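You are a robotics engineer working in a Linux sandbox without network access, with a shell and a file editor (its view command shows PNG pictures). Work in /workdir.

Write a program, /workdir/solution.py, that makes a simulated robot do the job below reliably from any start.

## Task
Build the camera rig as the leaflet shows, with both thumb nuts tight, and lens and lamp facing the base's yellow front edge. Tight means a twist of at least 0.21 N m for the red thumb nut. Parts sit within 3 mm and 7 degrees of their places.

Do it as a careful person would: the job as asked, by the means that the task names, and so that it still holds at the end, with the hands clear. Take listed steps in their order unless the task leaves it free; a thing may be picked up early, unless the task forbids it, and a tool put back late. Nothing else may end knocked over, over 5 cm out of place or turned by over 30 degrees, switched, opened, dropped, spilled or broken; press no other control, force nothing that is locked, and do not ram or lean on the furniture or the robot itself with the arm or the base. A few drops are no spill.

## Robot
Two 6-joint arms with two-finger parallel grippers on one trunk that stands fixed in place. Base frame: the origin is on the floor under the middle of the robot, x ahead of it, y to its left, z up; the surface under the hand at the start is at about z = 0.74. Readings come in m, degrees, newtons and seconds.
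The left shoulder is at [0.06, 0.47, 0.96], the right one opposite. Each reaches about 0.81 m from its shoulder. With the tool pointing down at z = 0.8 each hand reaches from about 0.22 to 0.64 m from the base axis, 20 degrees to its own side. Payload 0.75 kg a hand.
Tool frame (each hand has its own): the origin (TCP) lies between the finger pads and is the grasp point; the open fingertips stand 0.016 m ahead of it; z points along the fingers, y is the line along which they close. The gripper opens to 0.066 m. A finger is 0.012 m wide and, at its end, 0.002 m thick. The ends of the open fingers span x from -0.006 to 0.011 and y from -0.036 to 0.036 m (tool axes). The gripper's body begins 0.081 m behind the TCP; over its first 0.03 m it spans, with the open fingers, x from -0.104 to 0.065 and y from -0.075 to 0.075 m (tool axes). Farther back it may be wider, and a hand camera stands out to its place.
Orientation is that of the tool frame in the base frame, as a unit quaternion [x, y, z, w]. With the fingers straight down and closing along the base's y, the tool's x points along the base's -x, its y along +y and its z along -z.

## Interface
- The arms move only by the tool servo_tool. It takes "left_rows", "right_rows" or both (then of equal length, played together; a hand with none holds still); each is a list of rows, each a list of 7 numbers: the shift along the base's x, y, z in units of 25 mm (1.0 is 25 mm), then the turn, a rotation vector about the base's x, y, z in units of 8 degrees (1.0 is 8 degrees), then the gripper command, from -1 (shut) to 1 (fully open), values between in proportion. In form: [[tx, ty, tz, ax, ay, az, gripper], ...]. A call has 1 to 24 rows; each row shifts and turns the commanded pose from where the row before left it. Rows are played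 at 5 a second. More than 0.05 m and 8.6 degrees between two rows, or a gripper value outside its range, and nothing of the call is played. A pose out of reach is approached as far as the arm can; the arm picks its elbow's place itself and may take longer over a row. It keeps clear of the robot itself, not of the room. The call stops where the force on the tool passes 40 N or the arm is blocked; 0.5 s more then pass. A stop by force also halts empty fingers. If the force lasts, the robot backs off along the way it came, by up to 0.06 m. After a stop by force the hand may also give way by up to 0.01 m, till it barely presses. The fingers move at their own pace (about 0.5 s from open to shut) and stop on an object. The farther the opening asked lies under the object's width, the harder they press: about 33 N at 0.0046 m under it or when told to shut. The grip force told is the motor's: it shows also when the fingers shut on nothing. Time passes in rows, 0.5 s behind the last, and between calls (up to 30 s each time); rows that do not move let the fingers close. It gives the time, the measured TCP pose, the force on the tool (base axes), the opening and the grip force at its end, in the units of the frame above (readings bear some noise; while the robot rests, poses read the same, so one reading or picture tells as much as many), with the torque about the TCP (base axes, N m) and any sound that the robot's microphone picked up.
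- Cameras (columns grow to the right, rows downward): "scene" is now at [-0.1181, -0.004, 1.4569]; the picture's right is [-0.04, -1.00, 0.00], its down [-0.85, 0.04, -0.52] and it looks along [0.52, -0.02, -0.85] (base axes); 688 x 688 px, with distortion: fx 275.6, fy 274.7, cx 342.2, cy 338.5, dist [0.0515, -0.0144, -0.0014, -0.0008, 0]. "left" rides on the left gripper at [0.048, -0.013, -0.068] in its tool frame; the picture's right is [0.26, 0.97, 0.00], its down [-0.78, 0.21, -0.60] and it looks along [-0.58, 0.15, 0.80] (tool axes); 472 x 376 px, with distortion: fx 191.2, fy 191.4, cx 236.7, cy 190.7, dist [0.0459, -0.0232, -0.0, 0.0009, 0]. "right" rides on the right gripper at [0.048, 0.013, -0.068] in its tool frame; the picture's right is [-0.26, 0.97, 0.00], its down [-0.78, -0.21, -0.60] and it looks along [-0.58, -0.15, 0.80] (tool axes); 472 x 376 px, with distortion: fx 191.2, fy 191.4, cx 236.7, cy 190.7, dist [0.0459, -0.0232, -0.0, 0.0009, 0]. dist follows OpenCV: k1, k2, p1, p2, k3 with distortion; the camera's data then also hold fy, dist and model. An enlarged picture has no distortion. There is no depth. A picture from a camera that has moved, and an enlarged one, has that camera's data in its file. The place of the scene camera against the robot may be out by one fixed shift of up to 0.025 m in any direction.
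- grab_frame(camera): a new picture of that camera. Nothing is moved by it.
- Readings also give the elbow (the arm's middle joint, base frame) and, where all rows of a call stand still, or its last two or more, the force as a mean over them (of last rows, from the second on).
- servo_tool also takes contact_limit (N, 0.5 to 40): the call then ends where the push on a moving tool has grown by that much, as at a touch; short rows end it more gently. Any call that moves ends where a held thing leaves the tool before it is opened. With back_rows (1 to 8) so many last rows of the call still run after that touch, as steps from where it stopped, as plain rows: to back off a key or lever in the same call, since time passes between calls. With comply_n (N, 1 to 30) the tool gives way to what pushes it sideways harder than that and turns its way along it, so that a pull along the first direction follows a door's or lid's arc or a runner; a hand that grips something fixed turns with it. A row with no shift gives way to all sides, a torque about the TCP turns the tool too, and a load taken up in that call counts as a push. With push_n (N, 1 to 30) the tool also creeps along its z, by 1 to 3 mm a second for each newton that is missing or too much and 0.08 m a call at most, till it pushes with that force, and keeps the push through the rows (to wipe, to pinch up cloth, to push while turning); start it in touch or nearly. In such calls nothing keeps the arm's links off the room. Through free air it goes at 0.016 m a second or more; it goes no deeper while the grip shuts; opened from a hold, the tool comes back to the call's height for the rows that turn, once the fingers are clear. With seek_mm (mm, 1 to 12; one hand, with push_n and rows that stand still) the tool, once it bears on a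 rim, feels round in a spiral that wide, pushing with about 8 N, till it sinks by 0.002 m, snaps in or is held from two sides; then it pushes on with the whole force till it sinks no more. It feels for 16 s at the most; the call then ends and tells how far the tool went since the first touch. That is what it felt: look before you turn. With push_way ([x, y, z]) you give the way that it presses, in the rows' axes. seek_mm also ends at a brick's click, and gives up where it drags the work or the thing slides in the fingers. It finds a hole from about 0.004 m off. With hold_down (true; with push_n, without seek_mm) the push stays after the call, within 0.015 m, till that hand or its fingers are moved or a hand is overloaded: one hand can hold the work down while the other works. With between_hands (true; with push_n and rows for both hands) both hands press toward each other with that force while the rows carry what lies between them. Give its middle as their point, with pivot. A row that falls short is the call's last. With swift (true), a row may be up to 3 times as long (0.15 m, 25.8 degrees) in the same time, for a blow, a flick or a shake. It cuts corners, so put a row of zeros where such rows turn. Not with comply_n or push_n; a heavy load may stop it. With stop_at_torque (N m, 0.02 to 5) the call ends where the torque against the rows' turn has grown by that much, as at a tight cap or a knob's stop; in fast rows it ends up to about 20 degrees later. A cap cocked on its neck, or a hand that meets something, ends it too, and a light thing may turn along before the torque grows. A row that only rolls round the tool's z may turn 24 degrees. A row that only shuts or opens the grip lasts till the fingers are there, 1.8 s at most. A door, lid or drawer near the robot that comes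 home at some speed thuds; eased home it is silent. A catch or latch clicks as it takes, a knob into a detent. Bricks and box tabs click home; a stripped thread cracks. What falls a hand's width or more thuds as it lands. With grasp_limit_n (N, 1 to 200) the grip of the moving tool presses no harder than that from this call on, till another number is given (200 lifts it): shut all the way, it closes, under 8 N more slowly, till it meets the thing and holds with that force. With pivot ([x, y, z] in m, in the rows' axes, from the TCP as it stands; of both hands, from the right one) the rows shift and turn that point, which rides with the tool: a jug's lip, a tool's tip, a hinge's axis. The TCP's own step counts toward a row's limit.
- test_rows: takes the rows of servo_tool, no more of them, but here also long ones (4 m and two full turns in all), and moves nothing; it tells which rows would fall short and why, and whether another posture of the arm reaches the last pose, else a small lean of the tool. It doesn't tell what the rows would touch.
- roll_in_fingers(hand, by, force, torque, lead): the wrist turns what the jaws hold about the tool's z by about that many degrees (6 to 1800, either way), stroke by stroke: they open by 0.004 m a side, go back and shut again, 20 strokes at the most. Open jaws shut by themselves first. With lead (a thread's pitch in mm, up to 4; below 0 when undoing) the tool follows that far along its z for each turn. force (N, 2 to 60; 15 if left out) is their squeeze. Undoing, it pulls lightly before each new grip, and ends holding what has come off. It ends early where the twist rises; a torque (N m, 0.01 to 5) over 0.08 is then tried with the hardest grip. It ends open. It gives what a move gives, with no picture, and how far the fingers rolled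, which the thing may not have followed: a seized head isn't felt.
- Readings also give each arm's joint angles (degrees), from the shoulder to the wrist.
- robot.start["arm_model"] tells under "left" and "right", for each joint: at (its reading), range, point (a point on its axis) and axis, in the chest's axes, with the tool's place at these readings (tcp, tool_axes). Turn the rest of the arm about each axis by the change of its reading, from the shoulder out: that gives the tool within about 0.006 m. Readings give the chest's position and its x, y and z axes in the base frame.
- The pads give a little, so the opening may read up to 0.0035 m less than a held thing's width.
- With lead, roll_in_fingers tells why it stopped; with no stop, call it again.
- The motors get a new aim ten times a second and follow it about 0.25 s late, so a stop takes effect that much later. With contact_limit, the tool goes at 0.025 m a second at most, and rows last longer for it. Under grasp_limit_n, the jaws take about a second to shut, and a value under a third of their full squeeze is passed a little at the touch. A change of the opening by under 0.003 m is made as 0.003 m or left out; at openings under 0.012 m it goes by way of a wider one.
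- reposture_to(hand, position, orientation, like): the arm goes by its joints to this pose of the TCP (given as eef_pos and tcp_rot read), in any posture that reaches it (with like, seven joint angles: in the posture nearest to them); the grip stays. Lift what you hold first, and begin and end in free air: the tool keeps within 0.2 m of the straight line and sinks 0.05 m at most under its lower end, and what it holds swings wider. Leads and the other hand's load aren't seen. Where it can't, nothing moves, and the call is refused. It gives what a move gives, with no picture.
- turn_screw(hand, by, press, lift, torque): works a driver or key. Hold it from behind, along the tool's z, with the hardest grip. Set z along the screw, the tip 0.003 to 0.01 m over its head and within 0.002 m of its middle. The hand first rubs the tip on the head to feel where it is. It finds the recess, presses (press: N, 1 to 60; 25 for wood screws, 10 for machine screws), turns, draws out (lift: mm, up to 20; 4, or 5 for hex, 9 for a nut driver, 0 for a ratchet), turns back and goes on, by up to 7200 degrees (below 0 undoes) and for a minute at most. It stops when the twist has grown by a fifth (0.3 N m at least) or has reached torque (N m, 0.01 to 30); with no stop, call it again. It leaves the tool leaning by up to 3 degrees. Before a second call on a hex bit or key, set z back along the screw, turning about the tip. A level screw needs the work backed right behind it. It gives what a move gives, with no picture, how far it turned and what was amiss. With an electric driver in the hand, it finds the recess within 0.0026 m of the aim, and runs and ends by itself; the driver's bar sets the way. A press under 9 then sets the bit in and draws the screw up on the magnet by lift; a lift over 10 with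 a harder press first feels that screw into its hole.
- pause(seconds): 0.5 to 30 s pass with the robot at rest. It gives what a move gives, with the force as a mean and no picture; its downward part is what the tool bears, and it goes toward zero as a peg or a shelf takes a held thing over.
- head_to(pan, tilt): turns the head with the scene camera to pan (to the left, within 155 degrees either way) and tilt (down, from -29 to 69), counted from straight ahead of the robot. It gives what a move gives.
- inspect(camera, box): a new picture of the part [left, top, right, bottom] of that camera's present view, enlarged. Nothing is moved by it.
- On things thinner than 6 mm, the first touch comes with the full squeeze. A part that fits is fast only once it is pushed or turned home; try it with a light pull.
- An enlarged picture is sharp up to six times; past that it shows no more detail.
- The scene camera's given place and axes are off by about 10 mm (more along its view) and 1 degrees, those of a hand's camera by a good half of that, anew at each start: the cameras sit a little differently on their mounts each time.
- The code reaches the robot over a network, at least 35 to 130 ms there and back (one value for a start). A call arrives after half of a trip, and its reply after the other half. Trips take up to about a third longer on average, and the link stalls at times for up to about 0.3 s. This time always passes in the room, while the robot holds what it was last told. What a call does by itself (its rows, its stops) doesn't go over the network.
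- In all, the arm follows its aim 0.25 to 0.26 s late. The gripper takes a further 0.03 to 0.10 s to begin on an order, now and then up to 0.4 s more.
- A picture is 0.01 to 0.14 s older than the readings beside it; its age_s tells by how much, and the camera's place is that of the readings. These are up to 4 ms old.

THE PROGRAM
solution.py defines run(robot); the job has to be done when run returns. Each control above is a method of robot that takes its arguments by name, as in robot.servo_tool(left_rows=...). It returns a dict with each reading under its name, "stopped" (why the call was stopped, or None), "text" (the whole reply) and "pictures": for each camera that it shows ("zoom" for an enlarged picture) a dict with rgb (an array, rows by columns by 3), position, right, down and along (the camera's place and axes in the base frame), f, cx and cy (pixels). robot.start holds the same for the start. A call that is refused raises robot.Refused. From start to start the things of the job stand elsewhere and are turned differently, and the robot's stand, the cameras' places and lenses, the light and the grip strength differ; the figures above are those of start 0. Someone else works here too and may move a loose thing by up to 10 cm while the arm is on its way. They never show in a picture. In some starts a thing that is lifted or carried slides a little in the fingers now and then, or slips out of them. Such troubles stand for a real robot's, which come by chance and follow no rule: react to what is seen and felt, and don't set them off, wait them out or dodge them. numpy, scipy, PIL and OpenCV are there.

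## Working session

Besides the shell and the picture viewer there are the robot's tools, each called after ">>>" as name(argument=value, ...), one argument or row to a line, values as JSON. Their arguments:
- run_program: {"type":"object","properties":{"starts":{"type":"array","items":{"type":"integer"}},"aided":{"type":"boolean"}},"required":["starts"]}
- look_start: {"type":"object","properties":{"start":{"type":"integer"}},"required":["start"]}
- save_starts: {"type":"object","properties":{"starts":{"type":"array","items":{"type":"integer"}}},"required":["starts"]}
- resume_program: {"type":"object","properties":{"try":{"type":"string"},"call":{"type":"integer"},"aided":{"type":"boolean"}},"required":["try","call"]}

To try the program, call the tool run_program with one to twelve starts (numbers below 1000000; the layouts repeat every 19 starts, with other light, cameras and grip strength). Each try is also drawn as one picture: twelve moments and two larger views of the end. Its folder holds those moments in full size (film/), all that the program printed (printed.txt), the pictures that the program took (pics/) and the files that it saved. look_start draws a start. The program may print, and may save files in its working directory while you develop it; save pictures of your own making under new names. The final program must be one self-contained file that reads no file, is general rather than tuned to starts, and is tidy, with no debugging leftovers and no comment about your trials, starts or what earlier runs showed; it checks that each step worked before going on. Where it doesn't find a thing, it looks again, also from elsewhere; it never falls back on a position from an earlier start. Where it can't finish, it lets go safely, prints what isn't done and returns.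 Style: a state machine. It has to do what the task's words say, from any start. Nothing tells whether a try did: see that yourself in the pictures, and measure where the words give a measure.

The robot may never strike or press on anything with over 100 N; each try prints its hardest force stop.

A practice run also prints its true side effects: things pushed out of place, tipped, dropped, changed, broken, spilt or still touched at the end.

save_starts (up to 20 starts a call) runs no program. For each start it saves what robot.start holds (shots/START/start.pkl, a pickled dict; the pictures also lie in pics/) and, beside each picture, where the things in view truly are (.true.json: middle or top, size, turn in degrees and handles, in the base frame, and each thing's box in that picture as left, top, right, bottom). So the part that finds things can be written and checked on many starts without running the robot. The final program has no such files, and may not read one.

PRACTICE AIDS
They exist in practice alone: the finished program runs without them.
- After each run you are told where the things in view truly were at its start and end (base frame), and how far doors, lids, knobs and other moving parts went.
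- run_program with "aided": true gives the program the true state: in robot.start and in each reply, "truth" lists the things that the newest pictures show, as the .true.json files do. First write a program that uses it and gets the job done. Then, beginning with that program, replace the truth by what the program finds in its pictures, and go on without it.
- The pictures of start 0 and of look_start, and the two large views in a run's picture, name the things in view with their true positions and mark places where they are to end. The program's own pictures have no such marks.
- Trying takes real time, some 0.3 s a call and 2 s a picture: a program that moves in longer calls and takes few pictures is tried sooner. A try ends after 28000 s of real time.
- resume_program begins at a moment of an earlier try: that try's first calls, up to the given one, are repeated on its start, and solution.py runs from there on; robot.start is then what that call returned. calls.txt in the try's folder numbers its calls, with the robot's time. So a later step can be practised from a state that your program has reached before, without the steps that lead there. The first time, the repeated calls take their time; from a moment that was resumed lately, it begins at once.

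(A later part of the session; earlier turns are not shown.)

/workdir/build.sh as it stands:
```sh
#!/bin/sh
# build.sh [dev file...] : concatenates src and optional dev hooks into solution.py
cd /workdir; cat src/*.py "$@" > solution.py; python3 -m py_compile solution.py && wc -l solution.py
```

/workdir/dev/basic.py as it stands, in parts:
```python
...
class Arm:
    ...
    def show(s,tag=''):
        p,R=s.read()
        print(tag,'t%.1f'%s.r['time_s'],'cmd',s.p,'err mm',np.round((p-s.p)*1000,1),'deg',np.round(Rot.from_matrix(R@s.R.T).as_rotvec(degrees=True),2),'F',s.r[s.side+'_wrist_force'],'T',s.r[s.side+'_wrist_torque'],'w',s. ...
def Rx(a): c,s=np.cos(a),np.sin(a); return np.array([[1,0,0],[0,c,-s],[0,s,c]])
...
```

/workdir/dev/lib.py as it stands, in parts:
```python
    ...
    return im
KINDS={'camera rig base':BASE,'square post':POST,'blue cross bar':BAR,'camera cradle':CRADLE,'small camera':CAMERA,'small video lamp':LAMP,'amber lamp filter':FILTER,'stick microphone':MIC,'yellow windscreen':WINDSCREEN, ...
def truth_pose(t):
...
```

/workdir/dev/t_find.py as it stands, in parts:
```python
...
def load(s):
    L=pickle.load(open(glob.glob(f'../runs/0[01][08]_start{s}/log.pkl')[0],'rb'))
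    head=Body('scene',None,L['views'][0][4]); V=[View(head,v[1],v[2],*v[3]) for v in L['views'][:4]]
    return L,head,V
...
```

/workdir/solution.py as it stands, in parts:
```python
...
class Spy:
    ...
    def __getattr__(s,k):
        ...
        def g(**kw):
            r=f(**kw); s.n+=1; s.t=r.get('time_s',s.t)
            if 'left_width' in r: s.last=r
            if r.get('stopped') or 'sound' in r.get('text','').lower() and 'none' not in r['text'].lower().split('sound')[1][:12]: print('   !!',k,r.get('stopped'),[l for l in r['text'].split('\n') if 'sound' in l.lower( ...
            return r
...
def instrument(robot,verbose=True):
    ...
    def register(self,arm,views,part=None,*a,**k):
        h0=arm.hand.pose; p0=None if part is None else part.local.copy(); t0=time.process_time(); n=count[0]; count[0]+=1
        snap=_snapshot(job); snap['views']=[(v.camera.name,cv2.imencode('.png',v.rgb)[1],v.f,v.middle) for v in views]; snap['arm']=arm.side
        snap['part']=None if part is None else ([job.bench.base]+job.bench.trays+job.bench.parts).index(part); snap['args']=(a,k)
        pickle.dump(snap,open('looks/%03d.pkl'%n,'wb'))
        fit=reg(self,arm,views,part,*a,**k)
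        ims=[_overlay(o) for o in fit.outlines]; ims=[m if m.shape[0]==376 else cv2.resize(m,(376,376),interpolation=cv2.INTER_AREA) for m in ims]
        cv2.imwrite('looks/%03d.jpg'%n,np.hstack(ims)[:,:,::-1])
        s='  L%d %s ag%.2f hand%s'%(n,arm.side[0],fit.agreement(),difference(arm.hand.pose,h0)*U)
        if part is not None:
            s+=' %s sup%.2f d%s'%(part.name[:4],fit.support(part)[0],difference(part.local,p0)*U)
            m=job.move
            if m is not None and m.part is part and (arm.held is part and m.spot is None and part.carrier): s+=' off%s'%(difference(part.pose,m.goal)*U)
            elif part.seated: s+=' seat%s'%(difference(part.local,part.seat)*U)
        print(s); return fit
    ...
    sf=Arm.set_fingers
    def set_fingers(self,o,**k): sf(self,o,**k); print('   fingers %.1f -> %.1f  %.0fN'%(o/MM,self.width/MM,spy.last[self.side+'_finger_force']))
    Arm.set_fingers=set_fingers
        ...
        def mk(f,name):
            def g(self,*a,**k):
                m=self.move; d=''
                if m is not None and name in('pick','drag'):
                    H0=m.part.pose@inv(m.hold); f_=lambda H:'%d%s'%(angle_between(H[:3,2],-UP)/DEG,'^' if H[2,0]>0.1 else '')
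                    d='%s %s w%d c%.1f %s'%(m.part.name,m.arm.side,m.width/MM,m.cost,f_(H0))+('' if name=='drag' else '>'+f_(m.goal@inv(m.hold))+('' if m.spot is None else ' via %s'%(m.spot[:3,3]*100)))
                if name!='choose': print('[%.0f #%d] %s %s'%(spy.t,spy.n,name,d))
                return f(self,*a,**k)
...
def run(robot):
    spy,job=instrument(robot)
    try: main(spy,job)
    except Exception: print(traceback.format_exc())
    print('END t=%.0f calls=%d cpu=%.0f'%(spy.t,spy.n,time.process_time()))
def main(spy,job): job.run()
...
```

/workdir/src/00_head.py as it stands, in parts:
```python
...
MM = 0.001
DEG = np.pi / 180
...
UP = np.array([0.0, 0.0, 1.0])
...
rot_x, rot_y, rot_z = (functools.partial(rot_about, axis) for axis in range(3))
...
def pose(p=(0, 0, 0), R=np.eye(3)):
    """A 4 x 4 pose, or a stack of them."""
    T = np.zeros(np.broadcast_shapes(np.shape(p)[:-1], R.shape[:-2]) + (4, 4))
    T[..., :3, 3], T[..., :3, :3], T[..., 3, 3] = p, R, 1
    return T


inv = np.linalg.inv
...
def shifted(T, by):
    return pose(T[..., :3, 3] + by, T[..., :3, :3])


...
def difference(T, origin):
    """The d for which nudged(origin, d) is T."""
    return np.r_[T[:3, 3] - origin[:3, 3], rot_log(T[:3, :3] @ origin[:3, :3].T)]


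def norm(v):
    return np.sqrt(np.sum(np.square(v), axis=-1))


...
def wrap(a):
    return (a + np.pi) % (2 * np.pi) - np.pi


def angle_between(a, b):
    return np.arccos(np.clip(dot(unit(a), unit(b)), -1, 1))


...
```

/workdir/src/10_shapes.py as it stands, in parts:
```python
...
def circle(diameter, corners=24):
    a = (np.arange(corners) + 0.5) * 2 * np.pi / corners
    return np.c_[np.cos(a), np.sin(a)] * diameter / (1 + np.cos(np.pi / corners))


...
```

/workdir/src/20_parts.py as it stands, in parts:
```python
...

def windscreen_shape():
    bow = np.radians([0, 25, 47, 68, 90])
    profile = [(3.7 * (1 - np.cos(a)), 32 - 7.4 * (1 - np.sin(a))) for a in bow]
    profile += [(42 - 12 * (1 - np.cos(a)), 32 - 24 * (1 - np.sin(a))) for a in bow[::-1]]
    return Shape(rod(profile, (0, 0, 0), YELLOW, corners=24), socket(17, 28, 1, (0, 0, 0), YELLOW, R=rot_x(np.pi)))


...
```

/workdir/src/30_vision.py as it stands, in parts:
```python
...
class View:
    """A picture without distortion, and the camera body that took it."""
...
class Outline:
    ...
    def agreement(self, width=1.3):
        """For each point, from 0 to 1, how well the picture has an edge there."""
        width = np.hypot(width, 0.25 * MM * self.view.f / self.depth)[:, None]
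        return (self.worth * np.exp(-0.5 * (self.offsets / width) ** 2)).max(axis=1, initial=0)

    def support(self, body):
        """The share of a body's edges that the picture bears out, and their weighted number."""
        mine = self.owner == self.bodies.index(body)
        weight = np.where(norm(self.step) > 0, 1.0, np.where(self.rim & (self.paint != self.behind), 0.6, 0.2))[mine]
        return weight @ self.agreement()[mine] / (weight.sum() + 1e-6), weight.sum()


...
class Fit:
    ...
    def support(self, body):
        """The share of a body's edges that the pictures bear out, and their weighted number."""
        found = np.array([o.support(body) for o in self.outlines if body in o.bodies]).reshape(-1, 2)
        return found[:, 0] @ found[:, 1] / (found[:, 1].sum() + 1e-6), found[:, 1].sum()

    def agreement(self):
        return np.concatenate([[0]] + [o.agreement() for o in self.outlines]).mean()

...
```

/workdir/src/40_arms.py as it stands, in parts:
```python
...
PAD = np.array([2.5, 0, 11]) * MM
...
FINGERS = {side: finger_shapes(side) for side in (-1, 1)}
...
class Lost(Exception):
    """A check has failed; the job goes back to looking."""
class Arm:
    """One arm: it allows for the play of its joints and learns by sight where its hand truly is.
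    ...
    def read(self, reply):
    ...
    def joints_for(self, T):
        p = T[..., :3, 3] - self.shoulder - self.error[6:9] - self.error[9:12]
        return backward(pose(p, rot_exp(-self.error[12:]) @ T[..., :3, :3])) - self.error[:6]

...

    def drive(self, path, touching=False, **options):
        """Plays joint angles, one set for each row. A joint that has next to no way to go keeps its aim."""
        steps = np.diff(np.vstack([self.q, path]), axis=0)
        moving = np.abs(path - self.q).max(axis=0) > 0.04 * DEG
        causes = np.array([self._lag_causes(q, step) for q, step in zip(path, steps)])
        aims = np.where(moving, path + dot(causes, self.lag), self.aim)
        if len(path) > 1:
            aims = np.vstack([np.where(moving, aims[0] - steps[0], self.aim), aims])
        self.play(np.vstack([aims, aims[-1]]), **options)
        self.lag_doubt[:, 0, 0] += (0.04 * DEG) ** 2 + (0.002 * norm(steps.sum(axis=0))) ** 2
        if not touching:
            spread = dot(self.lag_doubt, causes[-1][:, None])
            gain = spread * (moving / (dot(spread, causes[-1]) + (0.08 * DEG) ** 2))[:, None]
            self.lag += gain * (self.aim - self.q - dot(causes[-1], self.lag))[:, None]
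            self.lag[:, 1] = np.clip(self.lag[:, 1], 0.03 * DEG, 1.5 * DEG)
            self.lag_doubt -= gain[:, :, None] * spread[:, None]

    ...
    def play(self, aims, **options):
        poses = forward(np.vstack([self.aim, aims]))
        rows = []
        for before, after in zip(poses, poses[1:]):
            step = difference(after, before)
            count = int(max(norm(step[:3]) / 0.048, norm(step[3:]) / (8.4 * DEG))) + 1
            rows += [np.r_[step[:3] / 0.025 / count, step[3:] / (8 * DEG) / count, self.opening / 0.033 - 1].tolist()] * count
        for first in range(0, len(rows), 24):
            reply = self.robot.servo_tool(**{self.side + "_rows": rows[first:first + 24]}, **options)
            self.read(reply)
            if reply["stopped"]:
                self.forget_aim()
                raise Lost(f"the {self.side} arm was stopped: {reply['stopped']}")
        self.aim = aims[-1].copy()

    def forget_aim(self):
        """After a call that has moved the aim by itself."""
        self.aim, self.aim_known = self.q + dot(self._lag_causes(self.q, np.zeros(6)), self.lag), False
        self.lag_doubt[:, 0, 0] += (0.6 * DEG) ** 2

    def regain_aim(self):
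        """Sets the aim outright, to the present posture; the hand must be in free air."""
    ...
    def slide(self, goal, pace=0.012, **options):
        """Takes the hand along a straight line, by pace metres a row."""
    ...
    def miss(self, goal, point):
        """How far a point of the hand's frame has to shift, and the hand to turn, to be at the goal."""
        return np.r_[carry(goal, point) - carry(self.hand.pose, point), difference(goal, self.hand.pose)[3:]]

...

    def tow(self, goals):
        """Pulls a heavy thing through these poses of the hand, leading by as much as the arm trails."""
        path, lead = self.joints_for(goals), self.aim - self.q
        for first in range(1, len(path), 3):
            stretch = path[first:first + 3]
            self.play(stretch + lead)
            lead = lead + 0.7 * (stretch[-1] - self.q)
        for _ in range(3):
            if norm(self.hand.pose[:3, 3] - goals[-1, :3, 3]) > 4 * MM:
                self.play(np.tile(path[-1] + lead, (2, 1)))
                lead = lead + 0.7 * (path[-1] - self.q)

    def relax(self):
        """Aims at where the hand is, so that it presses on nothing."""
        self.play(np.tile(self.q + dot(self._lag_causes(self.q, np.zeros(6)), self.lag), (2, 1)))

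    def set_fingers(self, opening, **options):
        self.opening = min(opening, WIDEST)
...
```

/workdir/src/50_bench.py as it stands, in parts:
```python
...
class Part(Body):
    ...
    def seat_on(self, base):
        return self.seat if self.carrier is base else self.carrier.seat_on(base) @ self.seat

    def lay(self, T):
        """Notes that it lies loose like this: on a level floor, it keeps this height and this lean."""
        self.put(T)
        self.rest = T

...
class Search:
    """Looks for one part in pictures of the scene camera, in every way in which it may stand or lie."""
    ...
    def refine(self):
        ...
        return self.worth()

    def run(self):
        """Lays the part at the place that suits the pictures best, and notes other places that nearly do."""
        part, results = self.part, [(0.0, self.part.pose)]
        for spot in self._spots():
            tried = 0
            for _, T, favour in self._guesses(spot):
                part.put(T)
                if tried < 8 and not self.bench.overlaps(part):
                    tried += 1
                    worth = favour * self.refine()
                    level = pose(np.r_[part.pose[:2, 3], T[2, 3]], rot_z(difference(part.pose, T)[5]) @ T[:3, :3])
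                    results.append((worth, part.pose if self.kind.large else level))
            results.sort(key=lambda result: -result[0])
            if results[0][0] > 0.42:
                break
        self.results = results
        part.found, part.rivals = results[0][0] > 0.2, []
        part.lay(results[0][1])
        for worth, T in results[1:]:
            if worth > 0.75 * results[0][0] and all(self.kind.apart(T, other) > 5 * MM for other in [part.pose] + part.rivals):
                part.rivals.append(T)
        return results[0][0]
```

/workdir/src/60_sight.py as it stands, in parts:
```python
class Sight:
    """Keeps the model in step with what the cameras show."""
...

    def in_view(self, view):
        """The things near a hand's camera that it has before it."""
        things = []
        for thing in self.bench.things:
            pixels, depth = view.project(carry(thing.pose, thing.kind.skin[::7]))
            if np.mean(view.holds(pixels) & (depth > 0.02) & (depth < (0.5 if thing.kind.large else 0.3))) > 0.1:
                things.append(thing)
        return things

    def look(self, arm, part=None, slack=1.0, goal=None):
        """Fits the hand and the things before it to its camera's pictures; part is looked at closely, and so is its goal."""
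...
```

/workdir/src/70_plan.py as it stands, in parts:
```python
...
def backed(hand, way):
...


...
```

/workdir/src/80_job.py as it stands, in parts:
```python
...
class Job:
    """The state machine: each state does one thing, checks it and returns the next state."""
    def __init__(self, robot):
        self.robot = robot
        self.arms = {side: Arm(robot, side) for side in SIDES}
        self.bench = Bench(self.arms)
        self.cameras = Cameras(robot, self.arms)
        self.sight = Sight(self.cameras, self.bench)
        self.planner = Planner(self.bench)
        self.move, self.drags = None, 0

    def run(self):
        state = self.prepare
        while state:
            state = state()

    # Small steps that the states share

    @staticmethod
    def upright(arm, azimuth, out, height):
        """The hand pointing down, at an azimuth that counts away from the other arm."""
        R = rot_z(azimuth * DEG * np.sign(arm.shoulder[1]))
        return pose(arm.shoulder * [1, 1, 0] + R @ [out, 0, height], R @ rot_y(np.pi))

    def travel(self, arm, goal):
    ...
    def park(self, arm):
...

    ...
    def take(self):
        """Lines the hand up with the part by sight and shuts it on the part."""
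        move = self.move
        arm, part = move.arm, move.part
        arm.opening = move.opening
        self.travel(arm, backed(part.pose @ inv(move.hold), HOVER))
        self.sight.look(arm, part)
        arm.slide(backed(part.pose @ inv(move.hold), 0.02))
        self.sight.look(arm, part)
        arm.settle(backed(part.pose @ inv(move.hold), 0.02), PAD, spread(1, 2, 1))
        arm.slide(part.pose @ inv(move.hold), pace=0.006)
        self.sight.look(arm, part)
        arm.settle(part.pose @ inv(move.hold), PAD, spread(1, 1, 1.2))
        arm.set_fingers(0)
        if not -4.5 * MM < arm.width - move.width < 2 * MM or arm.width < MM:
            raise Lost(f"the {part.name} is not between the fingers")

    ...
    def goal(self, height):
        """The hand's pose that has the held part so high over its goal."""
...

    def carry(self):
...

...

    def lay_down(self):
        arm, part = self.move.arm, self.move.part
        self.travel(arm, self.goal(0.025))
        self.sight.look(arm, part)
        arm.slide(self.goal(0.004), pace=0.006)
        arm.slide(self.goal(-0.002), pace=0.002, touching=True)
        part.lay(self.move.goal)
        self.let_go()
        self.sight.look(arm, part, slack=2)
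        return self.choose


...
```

View /workdir/pics/leaf.png

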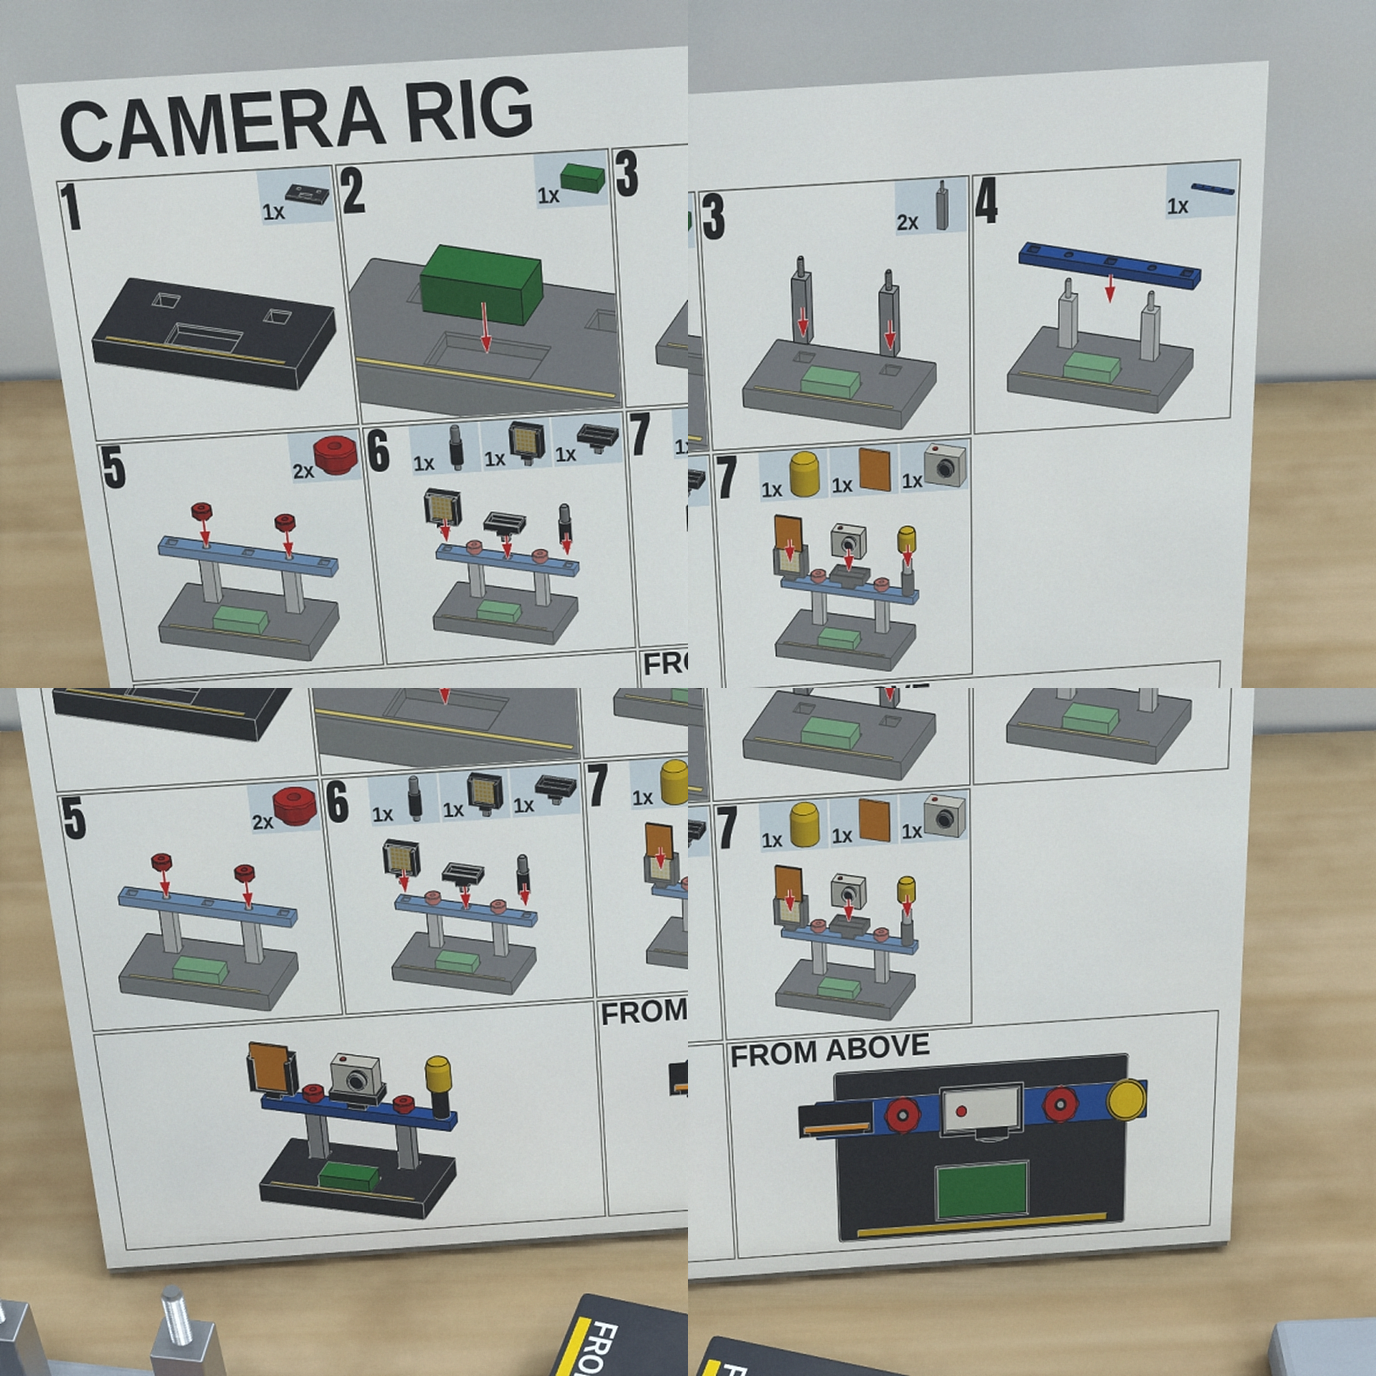

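View /workdir/pics/all.png

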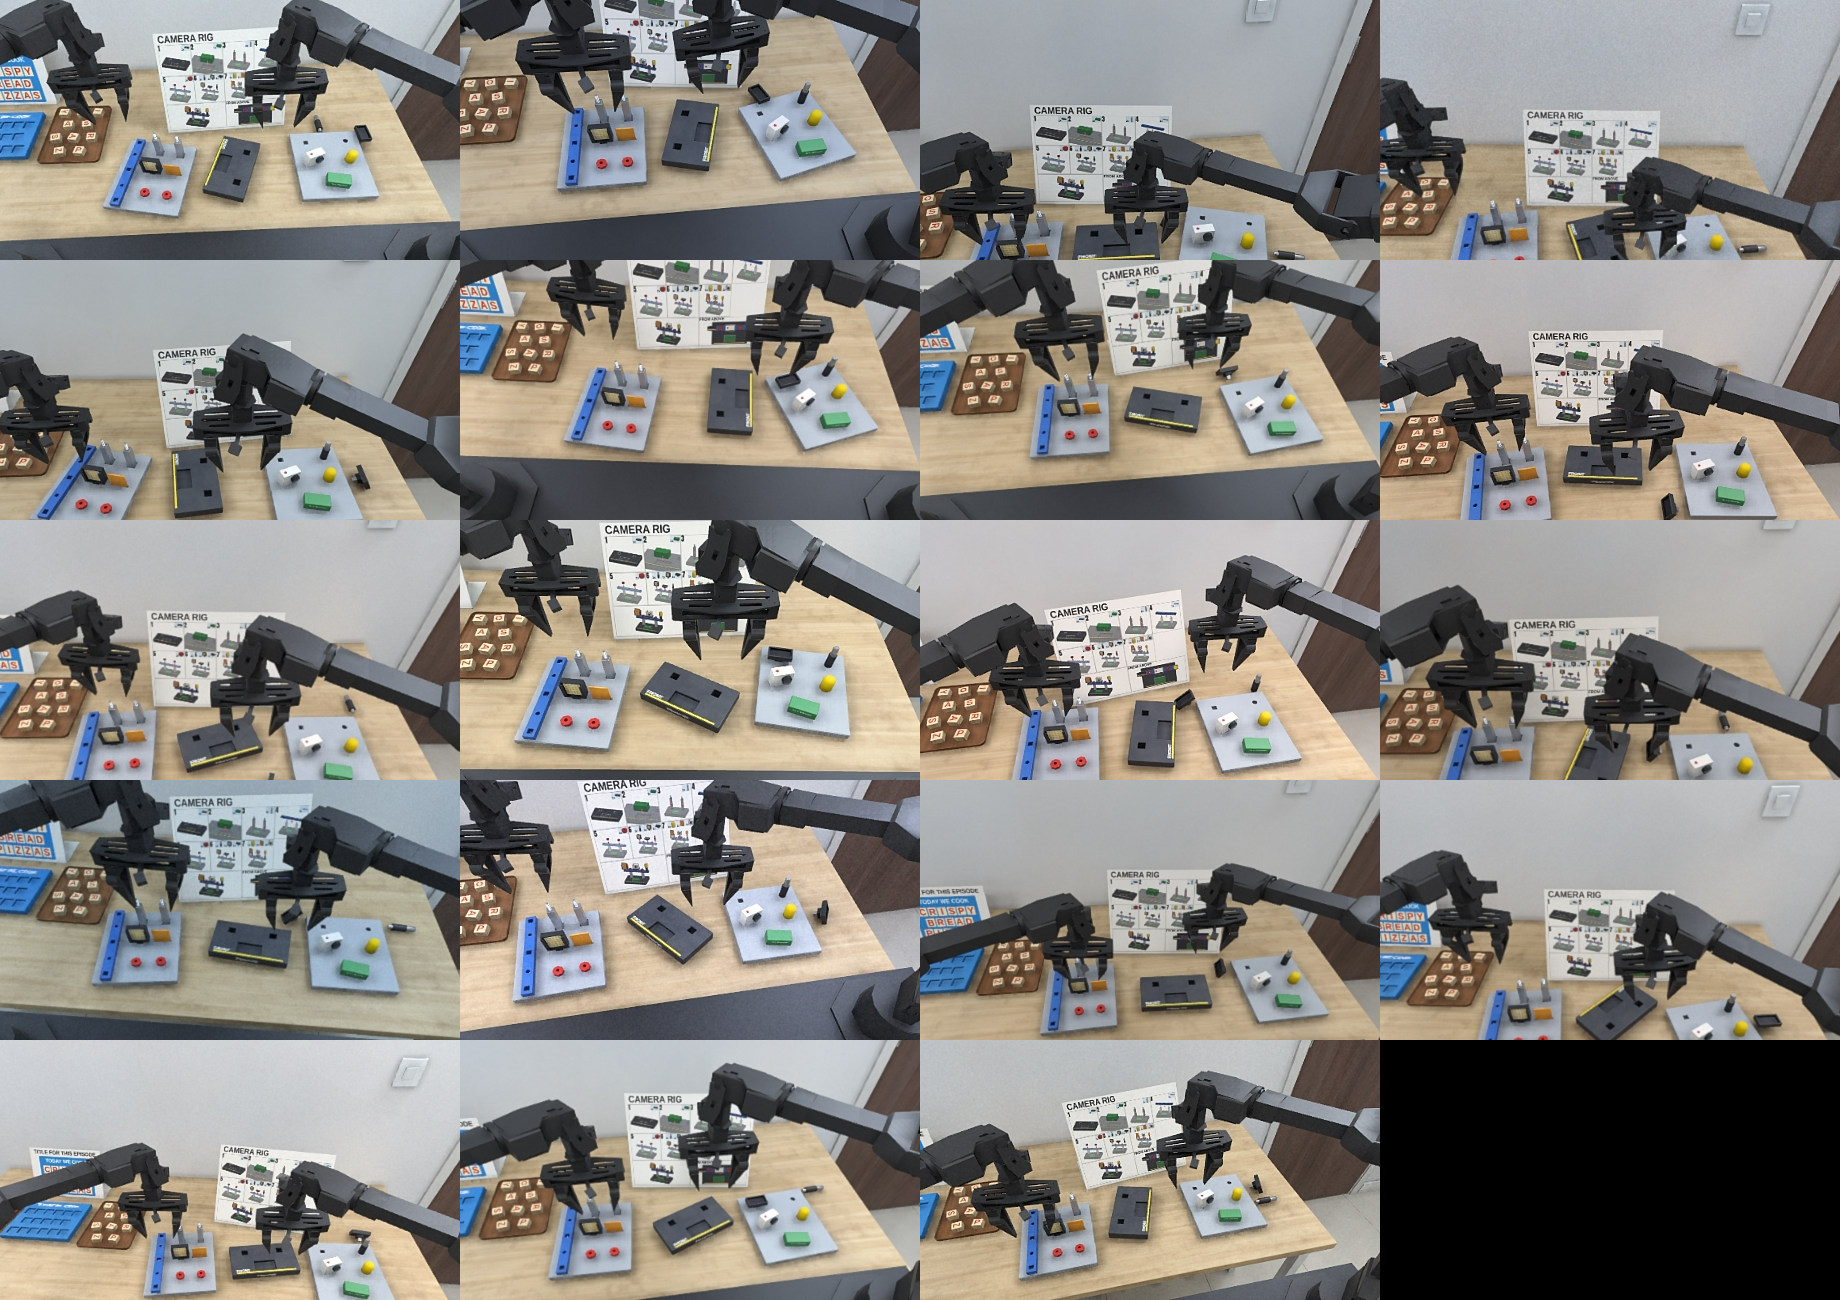

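```bash
cd /workdir && tail -12 runs/011_start26/calls.txt | cut -c1-260; echo; head -3 runs/011_start26/calls.txt | cut -c1-200; tail -25 runs/011_start26/out.txt | cut -c1-170 | head -14; cat runs/011_start26/printed.txt | head
```

```text
43 75.2 s servo_tool
44 76.2 s servo_tool
45 77.2 s servo_tool
46 78.1 s servo_tool
47 79.9 s servo_tool
48 80.0 s grab_frame
49 81.0 s servo_tool
50 82.4 s servo_tool
51 83.6 s servo_tool
52 84.8 s servo_tool
53 86.0 s servo_tool
54 87.2 s servo_tool

1 0.8 s reposture_to
2 2.4 s servo_tool
3 2.5 s grab_frame
   settle miss[ 0.7  0.8  1.9  0.3 -0.  -0.3] F[-0.8  0.6 -3.3]
   slide miss[-0.6 -0.2 -2.  -0.1  0.2 -0.1] F[-5.7 -5.7  1.5]
  L8 r ag0.75 hand[-0.3 -0.4 -0.4 -0.1  0.2  0.1] base sup0.81 d[-0.1 -0.5  0.1 -0.   0.   0.1]
   settle miss[-0.3 -0.9 -0.6 -0.3  0.   0.1] F[ 2.7  0.7  3.9]
   fingers 0.0 -> 13.1  28N
   !! servo_tool stopped in row 3 (right hand): the arm was blocked; the commanded pose is now the measured one []
Traceback (most recent call last):
  File "solution.py", line 1760, in run
    try: main(spy,job)
         ~~~~^^^^^^^^^
  File "solution.py", line 1767, in main
    state=state()
  File "solution.py", line 1748, in g
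    return f(self,*a,**k)
```

```bash
cd /workdir && cp -r src /tmp/src_v1 && python3 - <<'E'
import re
p='src/40_arms.py'; s=open(p).read()
old=s[s.index("    def tow(self, goals):"):s.index("    def relax(self):")]
new='''    def tow(self, goals):
        """Pulls a heavy thing through these poses of the hand, leading by as much as the arm trails.

        The hand bears some of the weight, which eases the pull.
        """
        path, easing = self.joints_for(goals), self.joints_for(shifted(goals, 0.008 * UP))
        lead = self.aim - self.q
        for k in list(range(1, len(path), 2)) + [-1] * 4:
            if norm(self.hand.pose[:3, 3] - goals[-1, :3, 3]) < 5 * MM:
                break
            try:
                self.play(np.tile(easing[k] + lead, (2, 1)))
            except Lost:
                return
            lead = np.clip(lead + 0.6 * (path[k] - self.q), -5 * DEG, 5 * DEG)

'''
s=s.replace(old,new)
s=s.replace('''                self.forget_aim()
                raise Lost(f"the {self.side} arm was stopped''','''                self.forget_aim()
                raise Lost(f"the {self.side} arm was stopped''')
open(p,'w').write(s)

p='src/50_bench.py'; s=open(p).read()
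s=s.replace("        self.results = results\n","")
open(p,'w').write(s)

p='src/60_sight.py'; s=open(p).read()
s=s.replace('''    def in_view(self, view):''','''    def review(self):
        """Looks over the table again, and searches for each loose part that is not where the model has it."""
        bench, tiles = self.bench, self.tiles()
        loose = [part for part in bench.parts if not part.seated]
        for part in loose:
            if part.found:
                part.found = Search(bench, part, tiles).refine() > 0.25
        for part in loose:
            if not part.found:
                Search(bench, part, tiles).run()

    def in_view(self, view):''')
open(p,'w').write(s)

p='src/80_job.py'; s=open(p).read()
s=s.replace('''        while state:
            state = state()
''','''        while state:
            state = self.step(state)

    def step(self, state):
        try:
            return state()
        except (Lost, self.robot.Refused) as trouble:
            print(trouble)
            self.troubles += 1
            return self.recover if self.troubles < 6 else None
''')
s=s.replace("self.move, self.drags = None, 0","self.move, self.drags, self.troubles = None, 0, 0")
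s=s.replace('''        self.sight.look(arm, part)
        arm.slide(backed(part.pose @ inv(move.hold), 0.02))''','''        if self.sight.look(arm, part).support(part)[0] < 0.35:
            part.found = False
            raise Lost(f"the {part.name} is not where it was")
        arm.slide(backed(part.pose @ inv(move.hold), 0.02))''')
s=s.replace('''    def lay_down(self):''','''    def recover(self):
        for arm in self.arms.values():
            if arm.held:
                arm.held.lay(arm.held.pose)
                arm.held.found, arm.held = False, None
            arm.set_fingers(arm.width + 0.01)
            self.park(arm)
            if not arm.aim_known:
                arm.regain_aim()
        self.sight.review()
        return self.choose

    def lay_down(self):''')
open(p,'w').write(s)
E
cat > dev/h_log.py <<'E'


import pickle,sys,time,os,traceback,io,builtins
np.set_printoptions(precision=1,suppress=True,linewidth=170,sign=' ')
U=np.r_[[1000]*3,[1/DEG]*3]
_NAMES={'base':'camera rig base','post':'square post','bar':'blue cross bar','cradle':'camera cradle','camera':'small camera','lamp':'small video lamp','filter':'amber lamp filter','microphone':'stick microphone','windscreen':'yellow windscreen','battery':'green battery pack','nut':'red thumb nut'}
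def _v(a,p=1): return '['+' '.join(('%.*f'%(p,x)).replace('-0.0','0.0') for x in np.ravel(a))+']'
def _overlay(o,gamma=0.7):
    im=(255*(o.view.rgb/255.)**gamma).astype('uint8')
    for p,a in zip(o.pixels,o.agreement()):
        cv2.circle(im,tuple((p*16).astype(int).tolist()),14,(0,255,0) if a>0.4 else (255,0,255),-1,cv2.LINE_AA,4)
    return im
class Spy:
    def __init__(s,robot): s._r=robot; s.start=robot.start; s.t=0; s.n=0; s.last=None; s.truth=[]
    def __getattr__(s,k):
        if k=='Refused': return s._r.Refused
        f=getattr(s._r,k)
        def g(**kw):
            s.n+=1; r=f(**kw); s.t=r.get('time_s',s.t)
            if 'left_width' in r: s.last=r
            if k=='grab_frame' and r.get('truth'): s.truth=r['truth']
            odd=[l for l in r.get('text','').split('\n') if any(w in l.lower() for w in('sound','heard','thud','click','crack'))]
            if r.get('stopped') or odd: print('   !!',k,r.get('stopped'),odd)
            if k=='roll_in_fingers' or 'seek_mm' in kw: print('   >>',[l for l in r['text'].split('\n') if not l.startswith(('left_','right_','chest','head','time'))])
            return r
        return g
def _glob(): return {k:v for k,v in globals().items() if isinstance(v,(type,Kind,Shape,Body))}|{'F%d%d'%(s,i):FINGERS[s][i] for s in(-1,1) for i in(0,1)}
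def dump(obj,path,spy):
    ids={id(v):k for k,v in _glob().items() if not isinstance(v,type) or v.__module__==__name__}; ids[id(spy)]='robot'
    class P(pickle.Pickler):
        def persistent_id(s,o):
            if isinstance(o,View): return ('view',cv2.imencode('.png',o.rgb)[1].tobytes(),o.camera,o.f,*o.middle)
            return ids.get(id(o))
    P(open(path,'wb')).dump(obj)
def undump(path,spy):
    G=_glob(); G['robot']=spy
    class Q(pickle.Unpickler):
        def persistent_load(s,k):
            if isinstance(k,tuple): return View(k[2],cv2.imdecode(np.frombuffer(k[1],'uint8'),1),*k[3:])
            return G[k]
    return Q(open(path,'rb')).load()
def true_of(spy,part,shift=0):
    c=[t for t in spy.truth if t['name']==_NAMES.get(part.name)]
    return min(c,key=lambda t:norm(np.array(t['centre'])-part.centre-shift)) if c else None
def true_error(spy,job,part):
    b=job.bench.base; tb=true_of(spy,b)
    if tb: spy.shift=np.array(tb['centre'])-b.centre
    sh=getattr(spy,'shift',0); t=true_of(spy,part,sh)
    return '' if t is None else ' E%s t%d'%(_v((part.centre+sh-t['centre'])/MM,0),t['tilt'])
def instrument(robot,verbose=True):
    sys.stdout=open('out.txt','w',buffering=1); os.makedirs('looks',exist_ok=True); os.makedirs('ck',exist_ok=True)
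    spy=Spy(robot); count=[0]; resume=open('/workdir/dev/resume.txt').read().split() if os.path.exists('/workdir/dev/resume.txt') else []
    first=None
    if resume and robot.start['time_s']>1:
        job,first=undump('/workdir/runs/%s/ck/%s.pkl'%tuple(resume),spy); spy.n=int(resume[1]); first=getattr(Job,first).__name__
    else: job=Job(spy)
    reg=Sight.register
    def register(self,arm,views,part=None,*a,**k):
        h0=arm.hand.pose; p0=None if part is None else part.local.copy(); n=count[0]; count[0]+=1
        maps=job.cameras.maps; job.cameras.maps=None; ch=job.bench.chart; job.bench.chart=None
        dump((job,arm,views,part,a,k,spy.truth),'looks/%03d.pkl'%n,spy); job.cameras.maps=maps; job.bench.chart=ch
        fit=reg(self,arm,views,part,*a,**k)
        ims=[_overlay(o) for o in fit.outlines]; ims=[m if m.shape[0]==376 else cv2.resize(m,(376,376),interpolation=cv2.INTER_AREA) for m in ims]
        cv2.imwrite('looks/%03d.jpg'%n,np.hstack(ims)[:,:,::-1])
        d=difference(arm.hand.pose,h0)*U
        s='  L%d ag%.2f h%.1f/%.1f'%(n,fit.agreement(),norm(d[:3]),norm(d[3:]))
        if part is not None:
            d=difference(part.local,p0)*U
            s+=' s%.2f d%.1f/%.1f'%(fit.support(part)[0],norm(d[:3]),norm(d[3:]))
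            m=job.move
            if m is not None and m.part is part and (arm.held is part and m.spot is None and part.carrier): s+=' off%s'%_v(difference(part.pose,m.goal)*U)
            elif part.seated: s+=' seat%s'%_v(difference(part.local,part.seat)*U)
            s+=true_error(spy,job,part)
        print(s); return fit
    Sight.register=register
    def wrapm(name):
        f=getattr(Arm,name)
        def g(self,goal,*a,**k):
            r=f(self,goal,*a,**k)
            if verbose and not (name=='slide' and depth[0]):
                m=self.miss(goal,PAD if self.held is None else self.held.local[:3,3])*U
                print('   %s %s/%.1f'%(name,_v(m[:3]),norm(m[3:]))+(' F%s'%_v(spy.last[self.side+'_wrist_force'],0) if k.get('touching') else ''))
            return r
        def h(self,goal,*a,**k):
            if name=='settle': depth[0]+=1
            try: return g(self,goal,*a,**k)
            finally:
                if name=='settle': depth[0]-=1
        setattr(Arm,name,h)
    depth=[0]; wrapm('slide'); wrapm('settle')
    sf=Arm.set_fingers
    def set_fingers(self,o,*a,**k):
        sf(self,o,*a,**k)
        if o==0: print('   grip %.1f %.0fN'%(self.width/MM,spy.last[self.side+'_finger_force']))
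    Arm.set_fingers=set_fingers
    st=Job.step
    def step(self,state):
        m=self.move; d=''; name=state.__name__
        if name in CKPT: dump((job,name),'ck/%d.pkl'%spy.n,spy)
        if m is not None and name in('pick','drag'):
            H0=m.part.pose@inv(m.hold); f_=lambda H:'%d%s'%(angle_between(H[:3,2],-UP)/DEG,'^' if H[2,0]>0.1 else '')
            d='%s %s w%d c%.1f %s'%(m.part.name,m.arm.side,m.width/MM,m.cost,f_(H0))+('' if name=='drag' else '>'+f_(m.goal@inv(m.hold))+('' if m.spot is None else ' via %s'%_v(m.spot[:3,3]*100,0)))
        print('[%.0f #%d] %s %s'%(spy.t,spy.n,name,d))
        return st(self,state)
    Job.step=step
    return spy,job,getattr(job,first or 'prepare')
CKPT=('choose','tighten','insert','recover','check')
def verdict(spy,job):
    spy.grab_frame(camera='scene'); B=job.bench; tb=true_of(spy,B.base)
    if not tb: return
    T=pose(np.array(tb['centre'])-[0,0,.015],rot_z(tb['yaw']*DEG)); out=[]
    for p in B.parts:
        c=carry(T@p.seat_on(B.base),p.shape.centre); ts=[t for t in spy.truth if t['name']==_NAMES[p.name]]
        if ts and p.seated:
            t=min(ts,key=lambda t:norm(t['centre']-c)); out.append('%s%s y%d t%d'%(p.name[:4],_v((t['centre']-c)@T[:3,:3]/MM),wrap((t['yaw']-tb['yaw'])*DEG)/DEG,t['tilt']))
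    print('VERDICT base',tb['centre'],tb['yaw'],'|',' | '.join(out))
def run(robot):
    spy,job,state=instrument(robot)
    try: main(spy,job,state)
    except Exception: print(traceback.format_exc()[-900:])
    verdict(spy,job)
    print('END t=%.0f calls=%d cpu=%.0f'%(spy.t,spy.n,time.process_time()))
def main(spy,job,state):
    while state: state=job.step(state)
E
cat > dev/h_e1.py <<'E'
def main(spy,job,state):
    while state:
        state=job.step(state)
        if job.bench.bar.seated: break
    dump((job,'choose'),'ck/%d.pkl'%spy.n,spy); print('ck',spy.n)
    for a in job.arms.values(): job.park(a)
E
./build.sh dev/h_log.py dev/h_e1.py
```

```text
1845 solution.py
```

>>> run_program(
  starts=[26,31],
  aided=true,
)

```text
start 26: the program ran to its end; ended at 279 s after 251 calls; force stops 0; side effects: none; picture: runs/012_start26/film.png
truly, at the start (base frame, m): camera rig base middle [0.522, -0.04, 0.755], turned -98.0 degrees; square post middle [0.557, 0.253, 0.798], turned -83.0 degrees; square post middle [0.565, 0.184, 0.798], turned -83.0 degrees; blue cross bar middle [0.459, 0.317, 0.767], turned 7.0 degrees; camera cradle middle [0.353, -0.211, 0.754], turned -5.0 degrees; small camera middle [0.453, -0.32, 0.783], turned -75.0 degrees; small video lamp middle [0.478, 0.243, 0.783], turned -83.0 degrees; amber lamp filter middle [0.485, 0.179, 0.775], turned -83.0 degrees; stick microphone middle [0.531, -0.456, 0.787], turned -95.0 degrees; yellow windscreen middle [0.447, -0.438, 0.78], turned -95.0 degrees; green battery pack middle [0.367, -0.371, 0.772], turned -107.0 degrees; red thumb nut middle [0.393, 0.233, 0.767], turned -83.0 degrees; red thumb nut middle [0.401, 0.166, 0.767], turned -83.0 degrees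; first gear tray middle [0.468, 0.242, 0.75], turned -83.0 degrees
truly, at the end (base frame, m): camera rig base middle [0.316, -0.028, 0.755], turned -93.0 degrees; square post middle [0.35, 0.032, 0.804], turned -93.0 degrees; square post middle [0.343, -0.092, 0.804], turned 177.0 degrees; blue cross bar middle [0.408, -0.025, 0.754], turned -97.0 degrees; camera cradle middle [0.353, -0.211, 0.754], turned -5.0 degrees; small camera middle [0.453, -0.32, 0.783], turned -75.0 degrees; small video lamp middle [0.477, 0.243, 0.783], turned -83.0 degrees; amber lamp filter middle [0.485, 0.179, 0.775], turned -83.0 degrees; stick microphone middle [0.531, -0.456, 0.787], turned -95.0 degrees; yellow windscreen middle [0.447, -0.438, 0.78], turned -95.0 degrees; green battery pack middle [0.285, -0.027, 0.773], turned -93.0 degrees; red thumb nut middle [0.393, 0.233, 0.767], turned -83.0 degrees; red thumb nut middle [0.401, 0.166, 0.767], turned -83.0 degrees

start 31: the program ran to its end; ended at 288 s after 244 calls; force stops 0; side effects: none; picture: runs/012_start31/film.png
truly, at the start (base frame, m): camera rig base middle [0.496, -0.014, 0.755], turned -97.0 degrees; square post middle [0.55, 0.322, 0.798], turned -83.0 degrees; square post middle [0.559, 0.252, 0.798], turned -83.0 degrees; blue cross bar middle [0.452, 0.385, 0.767], turned 7.0 degrees; camera cradle middle [0.621, -0.145, 0.758], turned -76.0 degrees; small camera middle [0.491, -0.242, 0.783], turned -70.0 degrees; small video lamp middle [0.471, 0.312, 0.783], turned -83.0 degrees; amber lamp filter middle [0.479, 0.247, 0.775], turned -83.0 degrees; stick microphone middle [0.601, -0.475, 0.751], turned -5.0 degrees; yellow windscreen middle [0.495, -0.36,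 0.78], turned -90.0 degrees; green battery pack middle [0.41, -0.3, 0.772], turned -102.0 degrees; red thumb nut middle [0.386, 0.301, 0.767], turned -83.0 degrees; red thumb nut middle [0.395, 0.234, 0.767], turned -83.0 degrees; first gear tray middle [0.461, 0.31, 0.75], turned -83.0 degrees; second gear tray middle [0.49, -0.3, 0.75], turned -90.0 degrees
truly, at the end (base frame, m): camera rig base middle [0.326, 0.017, 0.755], turned -87.0 degrees; square post middle [0.352, 0.081, 0.804], turned 92.0 degrees; square post middle [0.358, -0.044, 0.804], turned -177.0 degrees; blue cross bar middle [0.356, 0.018, 0.842], turned -87.0 degrees; camera cradle middle [0.621, -0.145, 0.758], turned -76.0 degrees; small camera middle [0.491, -0.242, 0.783], turned -70.0 degrees; small video lamp middle [0.471, 0.312, 0.783], turned -83.0 degrees; amber lamp filter middle [0.479, 0.247, 0.775], turned -83.0 degrees; stick microphone middle [0.601, -0.475, 0.751], turned -5.0 degrees; yellow windscreen middle [0.495, -0.36, 0.78], turned -90.0 degrees; green battery pack middle [0.294, 0.016, 0.773], turned 92.0 degrees; red thumb nut middle [0.386, 0.301, 0.767], turned -83.0 degrees; red thumb nut middle [0.395, 0.234, 0.767], turned -83.0 degrees; letter z block middle [0.582, 0.597, 0.753], turned -170.0 degrees; letter p block middle [0.582, 0.533, 0.753], turned -98.0 degrees
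```

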